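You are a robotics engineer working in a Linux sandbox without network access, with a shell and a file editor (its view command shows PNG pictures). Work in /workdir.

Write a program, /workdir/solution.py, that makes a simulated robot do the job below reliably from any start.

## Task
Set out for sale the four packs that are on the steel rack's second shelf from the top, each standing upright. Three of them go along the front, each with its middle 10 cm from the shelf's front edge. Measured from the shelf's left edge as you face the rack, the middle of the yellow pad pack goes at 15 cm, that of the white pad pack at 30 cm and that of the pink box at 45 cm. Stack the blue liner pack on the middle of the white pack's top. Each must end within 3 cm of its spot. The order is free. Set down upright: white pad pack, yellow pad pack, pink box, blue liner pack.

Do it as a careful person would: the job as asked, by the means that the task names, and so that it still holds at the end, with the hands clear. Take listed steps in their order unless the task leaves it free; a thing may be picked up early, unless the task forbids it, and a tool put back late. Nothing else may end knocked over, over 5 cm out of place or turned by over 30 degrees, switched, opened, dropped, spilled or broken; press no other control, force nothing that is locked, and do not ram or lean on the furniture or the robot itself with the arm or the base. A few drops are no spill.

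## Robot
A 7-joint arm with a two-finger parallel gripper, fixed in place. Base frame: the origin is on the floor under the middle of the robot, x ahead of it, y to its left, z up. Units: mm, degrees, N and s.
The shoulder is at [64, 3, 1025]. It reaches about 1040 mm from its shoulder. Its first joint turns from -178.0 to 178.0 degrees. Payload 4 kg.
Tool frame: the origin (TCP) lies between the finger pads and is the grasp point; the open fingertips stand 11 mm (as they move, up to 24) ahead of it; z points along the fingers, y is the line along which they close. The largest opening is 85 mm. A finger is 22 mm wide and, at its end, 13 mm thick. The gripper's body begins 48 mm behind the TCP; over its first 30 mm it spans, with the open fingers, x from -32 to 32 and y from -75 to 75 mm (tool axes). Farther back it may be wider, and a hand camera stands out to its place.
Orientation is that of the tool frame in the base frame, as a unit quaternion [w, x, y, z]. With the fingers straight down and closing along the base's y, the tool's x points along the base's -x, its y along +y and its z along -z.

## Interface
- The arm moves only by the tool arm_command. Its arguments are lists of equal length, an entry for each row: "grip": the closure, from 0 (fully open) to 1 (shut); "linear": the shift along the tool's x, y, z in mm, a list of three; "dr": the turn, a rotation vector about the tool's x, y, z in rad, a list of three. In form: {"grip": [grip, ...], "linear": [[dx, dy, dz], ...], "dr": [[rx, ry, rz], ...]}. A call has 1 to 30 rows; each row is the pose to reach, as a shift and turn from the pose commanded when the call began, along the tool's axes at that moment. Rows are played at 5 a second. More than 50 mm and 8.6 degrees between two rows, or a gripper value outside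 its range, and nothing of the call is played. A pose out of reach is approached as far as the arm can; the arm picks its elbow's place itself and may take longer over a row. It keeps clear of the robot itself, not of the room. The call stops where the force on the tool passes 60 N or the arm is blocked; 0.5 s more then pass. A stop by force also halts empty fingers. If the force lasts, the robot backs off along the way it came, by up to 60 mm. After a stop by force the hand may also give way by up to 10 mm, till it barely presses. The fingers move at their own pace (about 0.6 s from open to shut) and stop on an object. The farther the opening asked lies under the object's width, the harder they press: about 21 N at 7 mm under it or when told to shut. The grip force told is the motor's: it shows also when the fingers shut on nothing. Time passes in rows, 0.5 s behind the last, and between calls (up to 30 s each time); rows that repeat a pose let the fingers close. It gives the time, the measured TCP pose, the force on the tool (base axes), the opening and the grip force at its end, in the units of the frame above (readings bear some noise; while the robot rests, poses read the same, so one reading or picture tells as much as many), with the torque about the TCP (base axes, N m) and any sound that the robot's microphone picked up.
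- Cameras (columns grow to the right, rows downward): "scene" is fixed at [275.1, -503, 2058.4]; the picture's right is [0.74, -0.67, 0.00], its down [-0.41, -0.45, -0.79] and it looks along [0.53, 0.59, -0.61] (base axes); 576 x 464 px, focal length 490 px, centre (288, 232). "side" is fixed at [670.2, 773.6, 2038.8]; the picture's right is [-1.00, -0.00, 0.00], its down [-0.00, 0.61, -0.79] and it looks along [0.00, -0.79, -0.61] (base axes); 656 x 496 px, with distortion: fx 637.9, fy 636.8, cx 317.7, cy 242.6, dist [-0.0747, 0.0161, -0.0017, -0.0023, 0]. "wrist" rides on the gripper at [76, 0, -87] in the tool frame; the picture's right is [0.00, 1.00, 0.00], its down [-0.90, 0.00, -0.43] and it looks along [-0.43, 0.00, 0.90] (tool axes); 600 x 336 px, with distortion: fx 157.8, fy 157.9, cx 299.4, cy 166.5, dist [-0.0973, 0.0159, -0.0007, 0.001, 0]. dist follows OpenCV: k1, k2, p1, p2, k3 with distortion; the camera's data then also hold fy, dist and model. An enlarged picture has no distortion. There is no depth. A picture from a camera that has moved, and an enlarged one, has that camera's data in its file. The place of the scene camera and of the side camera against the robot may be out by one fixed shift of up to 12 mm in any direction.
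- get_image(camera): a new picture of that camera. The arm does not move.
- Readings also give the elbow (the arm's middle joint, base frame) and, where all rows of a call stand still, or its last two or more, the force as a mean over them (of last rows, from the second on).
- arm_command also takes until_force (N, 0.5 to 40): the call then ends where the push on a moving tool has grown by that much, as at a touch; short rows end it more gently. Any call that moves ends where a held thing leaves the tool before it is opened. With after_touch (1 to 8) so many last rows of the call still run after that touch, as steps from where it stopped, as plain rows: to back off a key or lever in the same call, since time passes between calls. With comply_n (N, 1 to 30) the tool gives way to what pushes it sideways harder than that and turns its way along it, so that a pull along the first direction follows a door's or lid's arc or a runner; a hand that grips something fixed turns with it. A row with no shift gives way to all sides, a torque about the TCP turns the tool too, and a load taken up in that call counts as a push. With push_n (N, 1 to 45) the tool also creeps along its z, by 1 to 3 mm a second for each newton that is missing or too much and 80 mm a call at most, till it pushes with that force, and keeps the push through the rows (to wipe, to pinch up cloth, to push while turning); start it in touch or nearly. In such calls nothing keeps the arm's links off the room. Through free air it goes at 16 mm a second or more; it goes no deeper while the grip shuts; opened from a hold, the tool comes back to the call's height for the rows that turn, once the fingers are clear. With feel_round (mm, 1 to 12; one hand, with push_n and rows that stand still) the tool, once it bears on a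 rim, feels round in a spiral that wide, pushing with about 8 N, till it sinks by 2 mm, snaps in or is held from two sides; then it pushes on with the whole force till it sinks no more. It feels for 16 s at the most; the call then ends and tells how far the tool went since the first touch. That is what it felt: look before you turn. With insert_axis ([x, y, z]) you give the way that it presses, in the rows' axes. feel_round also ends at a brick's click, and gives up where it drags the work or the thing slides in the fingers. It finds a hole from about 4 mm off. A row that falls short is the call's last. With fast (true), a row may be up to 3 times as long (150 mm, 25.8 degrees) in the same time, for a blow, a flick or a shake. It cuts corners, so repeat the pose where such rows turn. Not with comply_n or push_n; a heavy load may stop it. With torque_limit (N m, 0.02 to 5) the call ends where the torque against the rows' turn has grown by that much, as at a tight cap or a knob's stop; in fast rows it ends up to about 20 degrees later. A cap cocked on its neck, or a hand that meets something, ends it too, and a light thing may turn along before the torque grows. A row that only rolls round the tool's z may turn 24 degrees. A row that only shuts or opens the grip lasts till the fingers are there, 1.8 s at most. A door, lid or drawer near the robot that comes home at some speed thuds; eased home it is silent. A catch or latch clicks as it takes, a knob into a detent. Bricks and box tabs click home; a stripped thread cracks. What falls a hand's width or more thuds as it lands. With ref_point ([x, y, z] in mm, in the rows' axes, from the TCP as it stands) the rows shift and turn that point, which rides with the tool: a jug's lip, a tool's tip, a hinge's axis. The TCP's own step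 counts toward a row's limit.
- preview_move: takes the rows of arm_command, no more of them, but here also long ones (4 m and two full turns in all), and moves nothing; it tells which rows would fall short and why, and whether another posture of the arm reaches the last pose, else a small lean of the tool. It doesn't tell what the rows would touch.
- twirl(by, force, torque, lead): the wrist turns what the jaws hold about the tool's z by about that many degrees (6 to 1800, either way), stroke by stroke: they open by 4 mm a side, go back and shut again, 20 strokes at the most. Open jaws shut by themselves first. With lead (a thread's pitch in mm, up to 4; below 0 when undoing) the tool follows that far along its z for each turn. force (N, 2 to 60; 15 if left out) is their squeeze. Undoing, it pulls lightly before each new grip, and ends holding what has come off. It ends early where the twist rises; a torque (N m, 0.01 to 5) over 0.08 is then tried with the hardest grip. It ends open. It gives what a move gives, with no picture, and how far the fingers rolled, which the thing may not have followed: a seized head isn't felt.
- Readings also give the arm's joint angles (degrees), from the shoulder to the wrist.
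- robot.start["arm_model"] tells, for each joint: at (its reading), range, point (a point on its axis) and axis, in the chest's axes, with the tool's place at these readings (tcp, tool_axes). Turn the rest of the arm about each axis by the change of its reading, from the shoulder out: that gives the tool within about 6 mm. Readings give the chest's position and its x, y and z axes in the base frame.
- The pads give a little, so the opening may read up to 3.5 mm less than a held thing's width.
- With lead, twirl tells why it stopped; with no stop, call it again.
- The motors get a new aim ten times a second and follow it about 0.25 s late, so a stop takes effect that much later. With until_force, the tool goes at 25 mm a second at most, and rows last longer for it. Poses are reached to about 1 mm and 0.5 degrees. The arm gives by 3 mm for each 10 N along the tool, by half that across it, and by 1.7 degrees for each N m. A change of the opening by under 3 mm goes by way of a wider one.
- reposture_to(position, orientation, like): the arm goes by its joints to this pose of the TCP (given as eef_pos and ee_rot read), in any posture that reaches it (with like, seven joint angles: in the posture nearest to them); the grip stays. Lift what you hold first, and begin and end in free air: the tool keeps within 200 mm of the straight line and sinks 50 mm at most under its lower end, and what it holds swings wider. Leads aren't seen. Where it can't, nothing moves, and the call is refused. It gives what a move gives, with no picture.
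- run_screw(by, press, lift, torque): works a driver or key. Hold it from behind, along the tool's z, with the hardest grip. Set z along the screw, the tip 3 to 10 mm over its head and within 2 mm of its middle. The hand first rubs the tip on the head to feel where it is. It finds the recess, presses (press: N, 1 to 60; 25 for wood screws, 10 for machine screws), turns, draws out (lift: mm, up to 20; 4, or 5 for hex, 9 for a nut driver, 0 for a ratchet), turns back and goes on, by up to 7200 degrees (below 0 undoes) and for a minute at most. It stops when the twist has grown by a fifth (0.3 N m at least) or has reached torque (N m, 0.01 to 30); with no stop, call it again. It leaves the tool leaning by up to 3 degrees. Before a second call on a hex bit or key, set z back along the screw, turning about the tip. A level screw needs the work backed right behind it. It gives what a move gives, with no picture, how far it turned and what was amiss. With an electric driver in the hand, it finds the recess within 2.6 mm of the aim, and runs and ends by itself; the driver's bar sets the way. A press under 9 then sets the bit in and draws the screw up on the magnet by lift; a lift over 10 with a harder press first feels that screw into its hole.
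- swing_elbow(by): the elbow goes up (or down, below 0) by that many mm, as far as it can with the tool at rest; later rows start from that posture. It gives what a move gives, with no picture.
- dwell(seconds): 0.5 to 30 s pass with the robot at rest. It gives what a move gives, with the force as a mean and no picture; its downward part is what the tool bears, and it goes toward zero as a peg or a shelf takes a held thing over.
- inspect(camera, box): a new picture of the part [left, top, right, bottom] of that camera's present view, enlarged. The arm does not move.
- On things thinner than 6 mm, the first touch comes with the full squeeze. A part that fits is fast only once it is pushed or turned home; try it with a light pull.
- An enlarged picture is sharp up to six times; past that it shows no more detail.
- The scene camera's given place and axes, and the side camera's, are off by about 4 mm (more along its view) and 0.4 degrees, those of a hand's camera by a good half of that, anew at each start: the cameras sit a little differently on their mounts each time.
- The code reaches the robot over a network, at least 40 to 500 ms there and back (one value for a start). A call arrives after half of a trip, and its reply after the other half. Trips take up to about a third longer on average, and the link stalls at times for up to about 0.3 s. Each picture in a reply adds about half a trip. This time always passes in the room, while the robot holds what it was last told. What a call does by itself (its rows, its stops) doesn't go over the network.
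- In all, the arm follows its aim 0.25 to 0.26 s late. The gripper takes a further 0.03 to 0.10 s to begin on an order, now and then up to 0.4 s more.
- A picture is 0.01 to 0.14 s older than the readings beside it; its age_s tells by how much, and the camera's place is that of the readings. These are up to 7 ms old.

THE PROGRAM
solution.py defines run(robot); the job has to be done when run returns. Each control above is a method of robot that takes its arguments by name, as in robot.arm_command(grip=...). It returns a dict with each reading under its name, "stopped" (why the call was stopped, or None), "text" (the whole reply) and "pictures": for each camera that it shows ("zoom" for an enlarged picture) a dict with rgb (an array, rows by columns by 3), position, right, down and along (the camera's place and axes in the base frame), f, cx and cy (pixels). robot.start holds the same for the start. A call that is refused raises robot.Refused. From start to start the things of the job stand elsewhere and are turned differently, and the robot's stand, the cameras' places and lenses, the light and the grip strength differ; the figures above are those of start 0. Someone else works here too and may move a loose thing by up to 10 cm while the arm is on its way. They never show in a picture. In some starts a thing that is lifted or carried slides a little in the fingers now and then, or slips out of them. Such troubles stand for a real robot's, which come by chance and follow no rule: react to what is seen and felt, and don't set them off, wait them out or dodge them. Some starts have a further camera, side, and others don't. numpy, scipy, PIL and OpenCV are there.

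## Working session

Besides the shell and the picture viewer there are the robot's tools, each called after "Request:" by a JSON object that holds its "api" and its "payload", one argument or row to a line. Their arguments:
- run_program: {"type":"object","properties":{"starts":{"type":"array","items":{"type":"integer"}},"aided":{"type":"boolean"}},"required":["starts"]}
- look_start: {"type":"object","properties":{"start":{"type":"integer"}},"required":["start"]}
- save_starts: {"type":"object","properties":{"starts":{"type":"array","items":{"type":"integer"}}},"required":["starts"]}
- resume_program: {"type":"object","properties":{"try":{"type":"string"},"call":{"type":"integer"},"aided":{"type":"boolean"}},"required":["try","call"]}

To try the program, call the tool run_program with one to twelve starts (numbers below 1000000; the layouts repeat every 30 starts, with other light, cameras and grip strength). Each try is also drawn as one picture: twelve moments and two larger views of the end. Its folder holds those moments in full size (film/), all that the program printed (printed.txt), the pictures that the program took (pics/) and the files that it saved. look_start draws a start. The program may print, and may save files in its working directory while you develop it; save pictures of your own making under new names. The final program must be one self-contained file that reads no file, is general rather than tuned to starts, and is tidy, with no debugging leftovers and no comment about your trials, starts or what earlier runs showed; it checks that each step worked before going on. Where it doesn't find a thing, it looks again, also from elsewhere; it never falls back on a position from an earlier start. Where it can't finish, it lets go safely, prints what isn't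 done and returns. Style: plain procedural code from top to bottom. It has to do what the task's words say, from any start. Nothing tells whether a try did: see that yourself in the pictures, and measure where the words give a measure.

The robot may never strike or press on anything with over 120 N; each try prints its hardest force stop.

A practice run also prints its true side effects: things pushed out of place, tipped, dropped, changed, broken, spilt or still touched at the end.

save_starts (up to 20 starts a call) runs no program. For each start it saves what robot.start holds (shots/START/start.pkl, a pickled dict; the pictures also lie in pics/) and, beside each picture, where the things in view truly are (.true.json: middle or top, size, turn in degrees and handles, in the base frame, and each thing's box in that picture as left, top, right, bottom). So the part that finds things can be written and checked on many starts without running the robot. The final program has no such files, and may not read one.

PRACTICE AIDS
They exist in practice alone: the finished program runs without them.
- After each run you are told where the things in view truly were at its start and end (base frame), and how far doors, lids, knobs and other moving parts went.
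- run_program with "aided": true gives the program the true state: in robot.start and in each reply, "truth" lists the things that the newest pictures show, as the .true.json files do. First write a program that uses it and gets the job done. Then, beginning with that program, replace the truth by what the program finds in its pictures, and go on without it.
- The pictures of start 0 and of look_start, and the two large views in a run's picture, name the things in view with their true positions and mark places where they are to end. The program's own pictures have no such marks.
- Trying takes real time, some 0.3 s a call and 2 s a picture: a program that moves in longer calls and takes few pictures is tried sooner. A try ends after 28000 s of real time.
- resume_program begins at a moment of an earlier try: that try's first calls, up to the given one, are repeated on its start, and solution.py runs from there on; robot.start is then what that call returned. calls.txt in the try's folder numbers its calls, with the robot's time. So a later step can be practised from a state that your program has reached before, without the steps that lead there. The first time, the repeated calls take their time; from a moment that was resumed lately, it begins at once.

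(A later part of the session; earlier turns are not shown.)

```bash
cd /workdir; cat dev/p3_motion.py dev/p4_plan.py
```

```text
# ---------------------------------------------------------------- moving

def move(s, poses, step=30, **options):
    """Go through tool poses in straight lines; returns why the arm stopped early, or None."""
    rows, last = [], tool_pose(s)
    for pose in np.atleast_2d(poses):
        change = pose - last
        count = max(np.linalg.norm(change[:3]) / step, np.linalg.norm(change[3:]) / (step / 6), 1)
        rows += list(np.linspace(last, pose, int(np.ceil(count)) + 1)[1:])
        last = pose
    rows = np.array(rows + [last])
    for first in range(0, len(rows), 30):
        part = rows[first:first + 30]
        place, axes = s.aim
        shifts = (to_base(s, part[:, :3]) - place) @ axes
        wanted = turn_z(s.rack[3]) @ tool_axes(part)
        turns = Rotation.from_matrix(axes.T @ wanted).as_rotvec()
        s.reading = s.robot.arm_command(grip=[s.grip] * len(part), linear=shifts.tolist(),
                                        dr=turns.tolist(), **options)
        s.aim = to_base(s, part[-1, :3]), wanted[-1]
        if s.reading["stopped"] or np.linalg.norm(s.aim[0] - s.reading["eef_pos"]) > 6:
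            s.aim = np.array(s.reading["eef_pos"]), measured_axes(s.reading)
            return s.reading["stopped"] or "the arm fell short"
    return None


def reposture(s, joints):
    place, axes = forward(s.arm, joints)[:2]
    quaternion = np.roll(Rotation.from_matrix(axes[0]).as_quat(), 1)
    try:
        s.reading = s.robot.reposture_to(position=place[0].tolist(), orientation=quaternion.tolist(),
                                         like=joints.tolist())
    except s.robot.Refused:
        return False
    s.aim = np.array(s.reading["eef_pos"]), measured_axes(s.reading)
    return not s.reading["stopped"]


def posture_gap(s, joints):
    """How far postures stay from the rack, the mast, the room's lower things and the arm itself."""
    tcp, axes, points, _ = forward(s.arm, joints)
    tcp, points, axes = to_shelf(s, tcp), to_shelf(s, points), turn_z(s.rack[3]).T @ axes
    hand = carried(hand_balls(85), tcp, axes)
    upper = link_balls(points[:, 1], points[:, 3], 52)
    balls = np.concatenate([hand, upper, link_balls(points[:, 3], points[:, 5], 45)], 1)
    left = block((0, 0, -1400), (DEPTH, POST, 1000))
    shelf = block((0, -WIDTH, -1400), (DEPTH, 0, 0))
    packs = block((20, -WIDTH, 0), (DEPTH, 0, 110))
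    rack = gaps(balls, fixed_blocks(s)[:3] + [left, shelf]).min(1)
    rack = np.minimum(rack, gaps(balls, [pack_block(*item) for item in s.packs.items()] or [packs]).min(1) + 15)
    own = np.linalg.norm(hand[:, ::4, None, :3] - upper[:, None, :, :3], axis=-1).min((1, 2)) - 70
    low = tcp[:, 2] + s.rack[2] - s.arm.shoulder[2] - 20
    return np.min([rack, gaps(balls, mast_blocks(s)).min(1) + 35, own, low], 0)


def unfold(s, pose):
    """Bring the arm by its joints from any posture to the working posture at a tool pose."""
    goal = posture_for(s, pose)
    scale = np.array([5, 8, 5, 7, 4, 5, 1.5])
    for attempt in range(10):
        start = np.array(s.reading["joint angles"], float)
        if attempt < 3 and posture_gap(s, start)[0] < 45:
            steps = s.random.normal(size=(1000, 7)) * [35, 50, 35, 35, 20, 20, 5] / scale
            steps = np.clip(start + steps, *s.arm.limits.T) - start
            gain = sum(np.minimum(posture_gap(s, start + k * steps), 70) / k for k in (0.2, 0.5, 1))
            reposture(s, start + steps[np.argmax(gain - 0.3 * np.linalg.norm(steps * scale, axis=1))])
            continue
        share = s.random.uniform(-0.2, 1, (300, 1)).clip(0)
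        spread = s.random.uniform(0.2, 1, (300, 1)) * s.random.integers(0, 2, (300, 7)) * 25
        samples = start + share * (goal - start) + spread * s.random.normal(size=(300, 7))
        samples[::3, 1::2] = s.random.uniform((-30, 75, 75), (10, 120, 110), (100, 3))  # arm drawn in
        way = find_way(start, goal, np.clip(samples, *s.arm.limits.T), scale,
                       lambda joints: posture_gap(s, joints), 50)
        if way is None:
            continue
        stops = [np.linspace(a, b, int(np.linalg.norm((b - a) * scale) / 260) + 2)[1:]
                 for a, b in zip(way, way[1:])]
        all(reposture(s, joints) for joints in np.vstack(stops))
        if np.abs(s.reading["joint angles"] - goal).max() < 25:
            return
    raise Trouble("the arm found no way to the front of the shelf")


def travel(s, goal, opening=85):
    """Take the empty hand to a tool pose, clear of the rack and the packs."""
    blocks = fixed_blocks(s) + [pack_block(*item) for item in s.packs.items()]
    balls, start = hand_balls(opening), tool_pose(s)
    for _ in range(3):
        samples = start + s.random.choice([0, 0, 0.3, 0.5, 0.7, 1, 1], (300, 1)) * (goal - start)
        samples += s.random.uniform(0, 1, (300, 1)) * s.random.uniform(
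            (-200, -100, -30, -25, -20), (40, 100, 180, 25, 10), (300, 5))
        way = find_way(start, goal, samples, np.array([1, 1, 1, 3, 3]),
                       lambda poses: (room(s, poses, balls, blocks) + np.eye(len(blocks) + 1)[0] * 25).min(1), 25)
        if way is not None:
            stopped = move(s, way[1:])
            if stopped:
                raise Trouble(f"the hand was stopped on its way: {stopped}")
            return
    raise Trouble("there is no clear way for the hand")


def look_pose(s, x, y, slant=0):
    """A tool pose from which the hand's camera sees a place on the shelf well."""
    heading, back, height, pitch = np.array(list(product(
        range(-50, 51, 10), (140, 170, 200, 240, 290), (150, 175), (0, 8, 15, 22))), float).T
    poses = np.c_[x - back * np.cos(np.radians(heading)), y - back * np.sin(np.radians(heading)),
                  height + 60 * np.any([pose[2] > 50 for pose in s.packs.values()]), heading, pitch]
    blocks = fixed_blocks(s) + [pack_block(*item) for item in s.packs.items()]
    spare = room(s, poses, hand_balls(85), blocks)
    ahead = to_base(s, elbows(s, poses)[1])[:, 0] - s.arm.shoulder[0]
    cost = (0.4 * np.abs(heading - slant) + 0.2 * np.abs(back - 175) - 0.2 * height - 0.6 * pitch
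            + 2 * np.maximum(25 - spare.min(1), 0) + 0.15 * np.maximum(100 - ahead, 0))
    return poses[np.argmin(cost)]


def hover(s, pose):
    """Go to a pose above the packs, and there undo the elbow's drift."""
    travel(s, pose)
    goal = posture_for(s, pose)
    if np.abs(s.reading["joint angles"] - goal).max() > 20:
        unfold(s, pose)


# ---------------------------------------------------------------- planning

def grasp_places(name):
    """The deepest grasp on a pack's near end for each pitch, as x, z and pitch from its foot."""
    length, _, height = SIZE[name]
    hand, grasps = hand_balls(85), []
    for pitch in (8, 15, 22, 30, 40):
        lowest = gaps(carried(hand, np.zeros((1, 3)), tool_axes(np.array([[0, 0, 0, 0, pitch]]))),
                      [block((-500, -500, -500), (500, 500, 0))])[0, 0]
        z = max(13 - lowest, 0.6 * height)
        poses = np.array([[x, 0, z, 0, pitch] for x in np.arange(0, -length / 2, -1)])
        gap = gaps(carried(hand, poses[:, :3], tool_axes(poses)), [pack_block(name, np.zeros(4))])[:, 0]
        if z < height - 17:
            grasps.append(poses[np.argmax(gap > (4 if FIN[name] else 9)), ::2])
    return np.array(grasps)


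def pack_balls(name):
    """A pack's sides as balls, from its foot."""
    length, width, height = SIZE[name]
    radius = 12 + ROUNDING[name] / 4
    along = np.linspace(-1, 1, 5) * (length / 2 + FIN[name] - radius + 2)
    across = np.array([-1, 1]) * (width / 2 - radius + 2)
    return np.array(list(product(along, across, (radius, height / 2, height - radius), [radius])))


def between(ways, count):
    """Evenly spread poses on each leg of some ways."""
    share = np.linspace(0, 1, count, endpoint=False)[:, None]
    legs = ways[:, :-1, None] * (1 - share) + ways[:, 1:, None] * share
    return np.concatenate([legs.reshape(len(ways), -1, ways.shape[-1]), ways[:, -1:]], 1)


def swept(s, poses, opening):
    """The balls of hand and forearm along each row of tool poses, and the least reach left."""
    flat = poses.reshape(-1, 5)
    elbow, wrist, reach = elbows(s, flat)
    balls = [carried(hand_balls(opening), flat[:, :3], tool_axes(flat)), link_balls(elbow, wrist, 50)]
    return np.concatenate(balls, 1).reshape(len(poses), -1, 4), reach.reshape(len(poses), -1).min(1)


def price(gap, least):
    """A small cost for passing close, and a large one for coming nearer than the least gap."""
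    return 0.03 * (least + 20 - gap).clip(0, 20) ** 2 + np.where(gap < least, BLOCKED + 5 * (least - gap), 0)


def pack_prices(moves, name, pose):
    return price(gaps(moves.balls, [pack_block(name, pose)])[:, 0], 4)


def transfers(s, name, start, end, headings):
    """The ways to carry a pack low over the shelf from a pose to a place, with their costs."""
    skew = {"yellow": [0], "white": [0, -5, 5]}.get(name, [0, -10, 10])
    facing = [h for h in start[3] + np.array([-180, 0, 180]) if abs(h) < 105]
    x, z, pitch, picked, skew, put = np.array(
        [(*grasp, *rest) for grasp in s.grasps[name] for rest in product(facing, skew, headings)]).T
    offsets = np.c_[x, 0 * x, z][..., None]
    pick = np.c_[start[:3] + (turn_z(picked) @ offsets)[..., 0], picked + skew, pitch]
    place = np.c_[end[:3] + (turn_z(put) @ offsets)[..., 0], put, pitch]

    # Between two levels the pack goes up or down right beside the pack that bears it.
    lift, rise = np.array([0, 0, LIFT, 0, 0]), end[2] - start[2]
    middle = [pick + k * (place - pick) for k in (1 / 3, 2 / 3)]
    if abs(rise) > 30:
        high = (place if rise > 0 else pick) + [0, 115 * np.sign((start[1] - end[1]) * rise + 1e-6), 0, 0, 0]
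        middle = [high - [0, 0, abs(rise), 0, 0], high][::int(np.sign(rise))]
    carry = np.stack([pick, *middle, place], 1) + lift
    ends = np.stack([backed(pick, STAND_OFF), pick, place, backed(place, STAND_OFF)], 1)

    held = between(carry, 4 if abs(rise) > 30 else 3)
    open_hand, reach = swept(s, np.concatenate([between(ends[:, :2], 2), between(ends[:, 2:], 2)], 1), 85)
    shut_hand, more = swept(s, held, SIZE[name][1])
    turns = turn_z(held[..., 3])
    feet = held[..., :3] - (turns @ offsets[:, None])[..., 0]
    load = carried(pack_balls(name), feet.reshape(-1, 3), turns.reshape(-1, 3, 3)).reshape(len(x), -1, 4)
    balls = np.float32(np.concatenate([open_hand, shut_hand, load], 1))
    cost = (60 + 0.03 * np.linalg.norm(end[:2] - start[:2]) + 1.5 * np.abs(skew) + 0.3 * np.abs(pitch - 24)
            + 0.6 * np.abs(put - headings[0]) + price(np.minimum(reach, more), 0)
            + price(gaps(balls, fixed_blocks(s)), 8).sum(1))
    return SimpleNamespace(name=name, kind="carry", balls=balls, cost=cost,
                           ways=np.concatenate([ends[:, :2], carry, ends[:, 2:]], 1),
                           ends=np.c_[np.tile(end[:3], (len(x), 1)), put])


def pushes(s, name, start):
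    """The ways to turn or shift a pack with the shut fingertips, with their costs."""
    length, width, _ = SIZE[name]
    near_end = length / 2 - 0.5 * ROUNDING[name] - 13
    spots = [(i * near_end, j * width / 2, 0, -j) for i in (-1, 1) for j in (-1, 1)]
    spots += [(i * length / 2, 0, -i, 0) for i in (-1, 1)]
    ways, tracks = [], []
    for (x, y, nx, ny), travel_by in product(spots, (20, 35, 50)):
        spin = np.degrees((x * ny - y * nx) / (0.42 * np.hypot(length, width)) ** 2)
        track = [start]
        for _ in range(4):
            shift = turn_z(track[-1][3] + spin * travel_by / 8) @ [nx, ny, 0]
            track.append(track[-1] + np.r_[shift, spin] * travel_by / 4)
        track = np.array(track)
        touch, normal = track[:, :3] + turn_z(track[:, 3]) @ [x, y, 0], turn_z(track[:, 3]) @ [nx, ny, 0]
        touch = np.vstack([touch[0] - 30 * normal[0], touch, touch[-1] - 30 * normal[-1]])
        heading = np.degrees(np.arctan2(normal[2, 1], normal[2, 0]))
        for slant, (pitch, z) in product((0, -15, 15, -30, 30), ((16, 43), (22, 35), (30, 27))):
            if abs(heading + slant) < 80:
                tips = np.c_[touch + [0, 0, z], np.full((len(touch), 2), (heading + slant, pitch))]
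                ways.append(np.c_[backed(tips, 24 + 6 * np.tan(np.radians(pitch)) + 0.12 * abs(slant)),
                                  np.full(len(tips), 0.5 * abs(slant) + z)])
                tracks.append(track)
    ways, tracks = np.array(ways), np.array(tracks)
    hand, reach = swept(s, ways[..., :5], 0)
    load = carried(pack_balls(name), tracks[:, 1:, :3].reshape(-1, 3), turn_z(tracks[:, 1:, 3].ravel()))
    load = load.reshape(len(ways), -1, 4) + [0, 0, LIFT, 0]
    balls = np.float32(np.concatenate([hand, load], 1))
    cost = (70 + 100 * (name in ("white", "yellow")) + ways[:, 0, 5] + price(reach, 0)
            + price(gaps(balls, fixed_blocks(s)), 8).sum(1) + price(tracks[:, -1, 0] - 60, 0))
    return SimpleNamespace(name=name, kind="push", balls=balls, cost=cost, ways=ways[..., :5], ends=tracks[:, -1])


def goal_of(packs, name):
    if name != "blue":
        return np.array([*SPOT[name], 0, 0], float)
    white = packs["white"] if in_place(packs, "white") else goal_of(packs, "white")
    return white + [0, 0, SIZE["white"][2], 0]


def in_place(packs, name, tolerance=16):
    if name == "blue" and not in_place(packs, "white", tolerance):
        return False
    return np.linalg.norm((packs[name] - goal_of(packs, name))[:3]) < tolerance


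def finishing(s, packs, name):
    """A pack's ways to its spot, with what the others add as they stand and on their spots."""
    goal = goal_of(packs, name)
    moves = transfers(s, name, packs[name], goal, goal[3] + np.array([0, -10, 10] if name == "blue" else [0, -20, 20]))
    moves.others = {other: [pack_prices(moves, other, pose) for pose in (packs[other], goal_of(packs, other))]
                    for other in packs if other != name}
    return moves


def outlook(finishes):
    """The cost of taking the packs to their spots in the best order."""
    totals = []
    for order in permutations(finishes):
        if "white" in order and "blue" in order[:order.index("white")]:
            continue
        totals.append(sum((finishes[name].cost + sum(prices[other in order[:k]] for other, prices
                                                     in finishes[name].others.items())).min()
                          for k, name in enumerate(order)))
    return min(totals)


def with_moved(finishes, name, pose):
    """The other packs' ways to their spots, once a pack stands at a pose."""
    return {other: SimpleNamespace(**{**vars(moves), "others": {
        **moves.others, name: [pack_prices(moves, name, pose), moves.others[name][1]]}})
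        for other, moves in finishes.items() if other != name}


def choices(packs, moves):
    """The cheapest clear move for each distinct outcome."""
    cost = moves.cost + sum(pack_prices(moves, *item) for item in packs.items() if item[0] != moves.name)
    best = {}
    for k in np.argsort(cost)[:np.sum(cost < BLOCKED)]:
        best.setdefault(tuple(moves.ends[k]), SimpleNamespace(
            name=moves.name, kind=moves.kind, cost=cost[k], way=moves.ways[k], end=moves.ends[k]))
    return list(best.values())


def next_step(s):
    """The best next move: a pack to its spot, or one that is parked or pushed to make way."""
    packs = s.packs
    finishes = {name: finishing(s, packs, name) for name in packs if not in_place(packs, name)}
    loose = [name for name in packs if name != "white" or packs["blue"][2] < 30]
    options = []
    for name in finishes:
        if name in loose and (name != "blue" or in_place(packs, "white")):
            for step in choices(packs, finishes[name])[:1]:
                options.append((step.cost + outlook(with_moved(finishes, name, step.end)), step))

    def consider(step, rest):
        after = {**packs, step.name: step.end}
        rest = {**rest, step.name: finishing(s, after, step.name)}
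        options.append((step.cost + outlook(rest) + 100 * s.helped[step.name] ** 2, step))

    if outlook(finishes) > BLOCKED:
        for name in loose:
            for step in choices(packs, pushes(s, name, packs[name])) if packs[name][2] < 30 else []:
                consider(step, with_moved(finishes, name, step.end))
        parks = [(name, np.array([x, y, 0.0, 0])) for name in loose for x in (90, 190, 290) for y in range(-100, -860, -40)]
        parks = [(outlook(with_moved(finishes, name, end)), name, end) for name, end in parks
                 if np.linalg.norm((end - packs[name])[:3]) > 30 and not in_place({**packs, name: end}, name)]
        for least, name, end in sorted(parks, key=lambda park: park[0]):
            if options and least + 150 > min(total for total, _ in options):
                break
            for step in choices(packs, transfers(s, name, packs[name], end, [0, -25, 25])):
                consider(step, with_moved(finishes, name, step.end))
    return min(options, key=lambda option: option[0])[1] if options else None
```

```bash
cd /workdir; cat dev/p5_run.py dev/watch.py dev/devtools.py dev/t_plan.py
```

```text
# ---------------------------------------------------------------- looking

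def photograph(s, box):
    picture = s.robot.inspect(camera="wrist", box=box)["pictures"]["zoom"]
    return dict(picture, position=picture["position"] + s.mount_error @ camera_axes(picture))


def see(s, focus=None, box=NEAR_VIEW):
    """Measure one pack from a new picture; others that are not as they were come into doubt."""
    view = read_view(s, photograph(s, box))
    for name in SIZE:
        pose, score = max((locate(view, name, level) for level in LEVELS[name]), key=lambda fit: fit[1])
        match, share = agreement(view, name, pose)
        if name == focus and match > 0.7 and share > 0.6 and np.linalg.norm(pose[:3] - view["position"]) < 450:
            s.packs[name] = pose
            s.doubt.discard(name)
            continue
        plausible = match > 0.5 and share > 0.25
        if name != focus and name not in s.doubt:
            known = overlap(view, name, pack_shape(name), s.packs[name])[0].sum()
            gone = known < 0 and agreement(view, name, s.packs[name])[1] > 0.4
            moved = plausible and known < 0.85 * score and np.linalg.norm((pose - s.packs[name])[:3]) > 15
            if not (gone or moved) or s.alarms[name] >= 2:
                continue
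            s.alarms[name] += 1
        s.doubt.add(name)
        if plausible:
            s.packs[name] = pose


def clear_doubts(s):
    """Look at each doubtful pack from close by, and from elsewhere if that does not settle it."""
    looks = dict.fromkeys(SIZE, 0)
    while s.doubt:
        name = min(s.doubt, key=lambda name: (looks[name], list(SIZE).index(name)))
        looks[name] += 1
        if looks[name] > 8:
            raise Trouble("not found standing upright: " + ", ".join(sorted(s.doubt)))
        if name in s.packs and looks[name] % 3:
            hover(s, look_pose(s, *s.packs[name][:2] - [30, 0], 0 if looks[name] == 1 else 25 * (-1) ** looks[name]))
            see(s, name)
        else:
            hover(s, look_pose(s, 60, s.random.uniform(-750, -200)))
            see(s, box=WIDE_VIEW)


def get_ready(robot):
    """Find the rack, bring the hand before the shelf, and measure the rack and the hand's camera."""
    start, wrist = robot.start, robot.start["pictures"]["wrist"]
    s = SimpleNamespace(robot=robot, reading=start, arm=read_arm(start), random=np.random.default_rng(0),
                        aim=(np.array(start["eef_pos"]), measured_axes(start)), grip=0, mount_error=np.zeros(3),
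                        packs={}, doubt=set(SIZE), alarms=dict.fromkeys(SIZE, 0), helped=dict.fromkeys(SIZE, 0),
                        grasps={name: grasp_places(name) for name in SIZE})
    s.rack = find_rack(start["pictures"]["scene"])[0]
    unfold(s, look_pose(s, 20, -450))
    pictures = []
    for y in (-450, -250):
        travel(s, look_pose(s, 70, y))
        pictures += [photograph(s, box) for box in (WIDE_VIEW, [150, 60, 450, 225])]
    s.mount_error = mount_error(start, pictures[1::2])
    for picture in pictures:
        picture["position"] = picture["position"] + s.mount_error @ camera_axes(picture)
    s.rack = refine_rack(s.rack, pictures)[0]
    place = wrist["position"] + s.mount_error @ camera_axes(wrist) - start["eef_pos"]
    s.camera = place @ measured_axes(start), camera_axes(wrist) @ measured_axes(start)
    return s


# ---------------------------------------------------------------- handling the packs

def open_to(s, width):
    s.grip = 1 - width / 85
    s.reading = s.robot.arm_command(grip=[s.grip] * 2, linear=[[0, 0, 0]] * 2, dr=[[0, 0, 0]] * 2)


def holds(s):
    return s.reading["grasp_force"] > 2


def approach(s, step):
    """Go to where the hand waits before a step, and look; the step made exact, or None."""
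    for attempt in range(4):
        if attempt == 0:
            hover(s, look_pose(s, *step.way[1, :2], step.way[0, 3]))
        else:
            travel(s, step.way[0] if step.kind == "carry" else backed(step.way[0], 30))
        see(s, step.name)
        if s.doubt:
            return None
        start = s.packs[step.name]
        moves = pushes(s, step.name, start) if step.kind == "push" else transfers(s, step.name, start, step.end, step.end[3:])
        moves.cost = moves.cost + 0.5 * np.abs(moves.ways - step.way).max(1).sum(1)
        again = choices(s.packs, moves)
        if not again:
            return None
        shift, step = np.abs(again[0].way[0] - step.way[0]).max(), again[0]
        if attempt and shift < 12:
            return step
    return None


def set_down(s, place):
    """Lower the held pack till it stands."""
    if not move(s, place + [0, 0, 4, 0, 0], step=2, until_force=5):
        move(s, place - [0, 0, 10, 0, 0], step=1, until_force=3)


def carry(s, step):
    """Grasp a pack, carry it along the step's way, set it down and draw the hand back."""
    before, pick, *path, place, _ = step.way
    move(s, before, step=10)
    if move(s, pick, step=8, until_force=6):
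        move(s, before, step=10)
        raise Trouble(f"the fingers met something at the {step.name} pack")
    open_to(s, SIZE[step.name][1] - SQUEEZE[step.name])
    stopped = move(s, path, step=15) if holds(s) else "the grasp missed"
    if holds(s):
        if stopped:
            leg = np.linalg.norm(between(np.array([path]), 10)[0] - tool_pose(s), axis=1).argmin() // 10
            move(s, path[leg::-1], step=10)
        set_down(s, pick if stopped else place)
    elif not stopped:
        stopped = "it slipped out"
    here = tool_pose(s)
    s.packs[step.name] = step.end if not stopped else np.r_[here[:2], 0, here[3]]
    open_to(s, 85)
    move(s, backed(here, STAND_OFF), step=10)
    if stopped:
        raise Trouble(f"the {step.name} pack did not arrive: {stopped}")


def push(s, step):
    """Turn or shift a pack with the shut fingertips."""
    open_to(s, 0)
    stopped = move(s, step.way[:-1], step=5, until_force=6)
    move(s, backed(tool_pose(s), 15) + (step.way[-1] - step.way[-2]), step=10)
    s.packs[step.name] = step.end
    travel(s, look_pose(s, *step.end[:2] - [30, 0]), opening=0)
    open_to(s, 85)
    if stopped:
        raise Trouble(f"the push on the {step.name} pack was stopped: {stopped}")


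def run(robot):
    s = get_ready(robot)
    see(s, box=WIDE_VIEW)
    for _ in range(25):
        clear_doubts(s)
        if all(in_place(s.packs, name) for name in SIZE):
            break
        step = next_step(s)
        if step is None:
            break
        try:
            step = approach(s, step)
            if step is None:
                continue
            s.helped[step.name] += not in_place({**s.packs, step.name: step.end}, step.name)
            (carry if step.kind == "carry" else push)(s, step)
        except Trouble as trouble:
            print(trouble)
        s.alarms = dict.fromkeys(SIZE, 0)
        see(s, step.name)
    hover(s, look_pose(s, 20, -300))
# practice wrapper: logs truth beside the vision; the program's logic does not use it
import pickle,zlib
from devtools import true_packs,get_rack
LOG=[];EV=open('events.txt','w');W=SimpleNamespace(truth={},rack=None,last={},n=0)
np.set_printoptions(precision=0,suppress=True,linewidth=200)
def ev(*a): print(*a,file=EV,flush=True)
def _tp(things):
    P=true_packs(things,W.rack)
    if 'white' in P:
        h=P['white'][3]; P['white'][:2]-=(6 if P['white'][4]>=0 else 4)*np.array([np.cos(np.radians(h)),np.sin(np.radians(h))])
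    return P
_photo=photograph
def photograph(s,box):
    g=s.robot.inspect(camera='wrist',box=box); pic=g['pictures']['zoom']
    pic=dict(pic,position=pic['position']+s.mount_error@camera_axes(pic))
    if W.rack is None and 'truth' in s.robot.start: W.rack=get_rack(s.robot.start)
    W.truth=_tp(g['truth']) if g.get('truth') else {}
    W.pic=pic; W.n+=1
    return pic
_see=see
def see(s,focus=None,box=NEAR_VIEW):
    before={k:v.copy() for k,v in s.packs.items()}
    r=_see(s,focus,box)
    out=[]
    for n,t in W.truth.items():
        if n in W.last and np.abs(W.last[n]-t).max()>2.5: out.append(f'[{n} now {t}]')
        W.last[n]=t
        if n in s.packs:
            d=s.packs[n]-t[:4]; d[3]=wrap(d[3],180)
            out.append(f"{n[0]}{d[[0,1,3]]}{'Z!' if abs(d[2])>20 else ''}{'' if n not in before or np.any(before[n]!=s.packs[n]) else 'k'}")
    if not W.truth: out=[f'{n[0]}{p}' for n,p in s.packs.items()]
    ev(f' see#{W.n} t={s.reading["clock"]:.0f}',focus,'at',tool_pose(s),'doubt',sorted(s.doubt),' '.join(out))
    pickle.dump(dict(pic=W.pic,truth=W.truth,rack=s.rack,camera=s.camera,focus=focus,before=before,tool=tool_pose(s)),open(f'see{W.n:03d}.pkl','wb'))
    return r
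_carry=carry
def carry(s,step):
    ev('CARRY',step.name,s.packs[step.name],'->',step.end,'cost',round(step.cost),'pick',step.way[1]); print('carry',step.name[0],step.end[[0,1,3]],end='; ')
    return _carry(s,step)
_push=push
def push(s,step):
    ev('PUSH',step.name,s.packs[step.name],'->',step.end,'cost',round(step.cost),'from',step.way[1],'to',step.way[-2]); print('push',step.name[0],step.end[[0,1,3]],end='; ')
    return _push(s,step)
_move=move
def move(s,poses,step=30,**o):
    r=_move(s,poses,step,**o); g=s.reading; p=tool_pose(s)
    if r or o or g['grip_width']<80:
        ev('   move',o,'at',p,'w',g['grip_width'],g['grasp_force'],'F',g['contact_force'],'q',np.array(g['joint angles']),'elb',to_shelf(s,g['elbow'])-elbows(s,p[None])[0][0],r,g.get('sound') or '')
    return r
_open=open_to
def open_to(s,width):
    _open(s,width); g=s.reading; ev('   grip',width,'->',g['grip_width'],g['grasp_force'],'F',g['contact_force'],g['stopped'],g.get('sound') or '')
_rep=reposture
def reposture(s,j):
    q0=np.array(s.reading['joint angles']); r=_rep(s,j)
    if s.packs or not r: ev('   reposture',q0,'->',j,r,tool_pose(s),'t',s.reading['clock'])
    return r
import sys,pickle,time; sys.path.insert(0,'/workdir/dev')
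import numpy as np
KEY={'white pad pack':'white','yellow pad pack':'yellow','pink tampon box':'pink','blue liner pack':'blue'}
def source(parts):
    return ''.join(open(f'/workdir/dev/{p}.py').read() for p in parts)
def true_rack(things):
    for t in things:
        if 'left panel' in t['name']:
            a=t['yaw']+90; c,s=np.cos(np.radians(a)),np.sin(np.radians(a))
            o=np.array(t['top'])-np.array([[c,-s,0],[s,c,0],[0,0,1]])@np.array([258,-355,0]); return np.r_[o,a]
def true_packs(things,rack):
    out={}; a=rack[3]; c,s=np.cos(np.radians(a)),np.sin(np.radians(a)); R=np.array([[c,-s,0],[s,c,0],[0,0,1]])
    for t in things:
        if t['name'] in KEY:
            p=(np.array(t['centre'])-rack[:3])@R; p[2]=t['foot_top_z'][0]-rack[2] if 'foot_top_z' in t else p[2]-dict(white=47,yellow=54,pink=50,blue=41)[KEY[t['name']]]
            yaw=t.get('yaw')
            if yaw is None:
                C=np.array(t['corners']); d=max([C[0]+C[1]-C[2]-C[3],C[0]+C[3]-C[2]-C[1]],key=lambda d:np.hypot(*d[:2])); yaw=np.degrees(np.arctan2(d[1],d[0]))
                p[2]=t['top_z']-rack[2]-dict(white=94,yellow=107,pink=100,blue=81)[KEY[t['name']]]
            out[KEY[t['name']]]=np.r_[p,(yaw-a+90)%180-90,t.get('tilt',-1)]
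    return out
def get_rack(st):
    r=true_rack(st['truth'])
    if r is None:   # start 4: panel not listed
        t=[x for x in st['truth'] if x['name']=='upper tea carton flap']
        r=np.r_[np.array(t[0]['centre'][:2])-[121,-533],1377,0] if t else np.array([600,300,1377,0.])
    return r
def dataset(g,runs=('007',),pick=None):
    """yields start, s, list of (view, picture, truth)"""
    import glob
    from common import load
    from types import SimpleNamespace
    for r in runs:
      for f in sorted(glob.glob(f'/workdir/runs/{r}_start*/log.pkl')):
        i=int(f.split('start')[1].split('/')[0]); D=pickle.load(open(f,'rb')); st=load(i%30)
        w=st['pictures']['wrist']; R=g['measured_axes'](st)
        e=g['mount_error'](st,[L['pic'] for L in D['log'][1:6:2]]) if 'mount' not in D else D['mount']
        s=SimpleNamespace(rack=D['rack'],camera=((w['position']+e@g['camera_axes'](w)-np.array(st['eef_pos']))@R,g['camera_axes'](w)@R))
        out=[]
        for L in D['log']:
            pic=dict(L['pic'],position=L['pic']['position']+e@g['camera_axes'](L['pic']))
            out.append((g['read_view'](s,pic),pic,true_packs(L['truth'],D['rack'])))
        yield i,s,out
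import sys; sys.path.insert(0,'/workdir/dev')
from devtools import *
from common import load,truth
exec(source(['p0_head','p1_geometry','p4_plan']))
np.set_printoptions(precision=0,suppress=True,linewidth=190)
G={n:grasp_places(n) for n in SIZE}
if len(sys.argv)<2: print(G)
for i in ([int(a) for a in sys.argv[1:]] or range(20)):
    st=load(i); tr=truth(i); rack=get_rack(dict(truth=tr)); P={k:v[:4].copy() for k,v in true_packs(tr,rack).items()}
    P['white'][0]-=6
    for p in P.values(): p[3]=wrap(p[3],180)
    s=SimpleNamespace(rack=rack,arm=read_arm(st),packs=P,grasps=G,helped=dict.fromkeys(SIZE,0))
    out=[];t0=time.time()
    for k in range(14):
        if all(in_place(P,n) for n in P): break
        step=next_step(s)
        if step is None: out.append('STUCK'); break
        P[step.name]=step.end
        done=in_place(P,step.name); s.helped[step.name]+=not done
        out.append(f"{step.name[0]}{'' if done else ':'+step.kind+str(step.end[[0,1,3]])}({step.cost:.0f},p{step.way[0,4]:.0f})")
    print(i,round(time.time()-t0),' '.join(out),flush=True)
```

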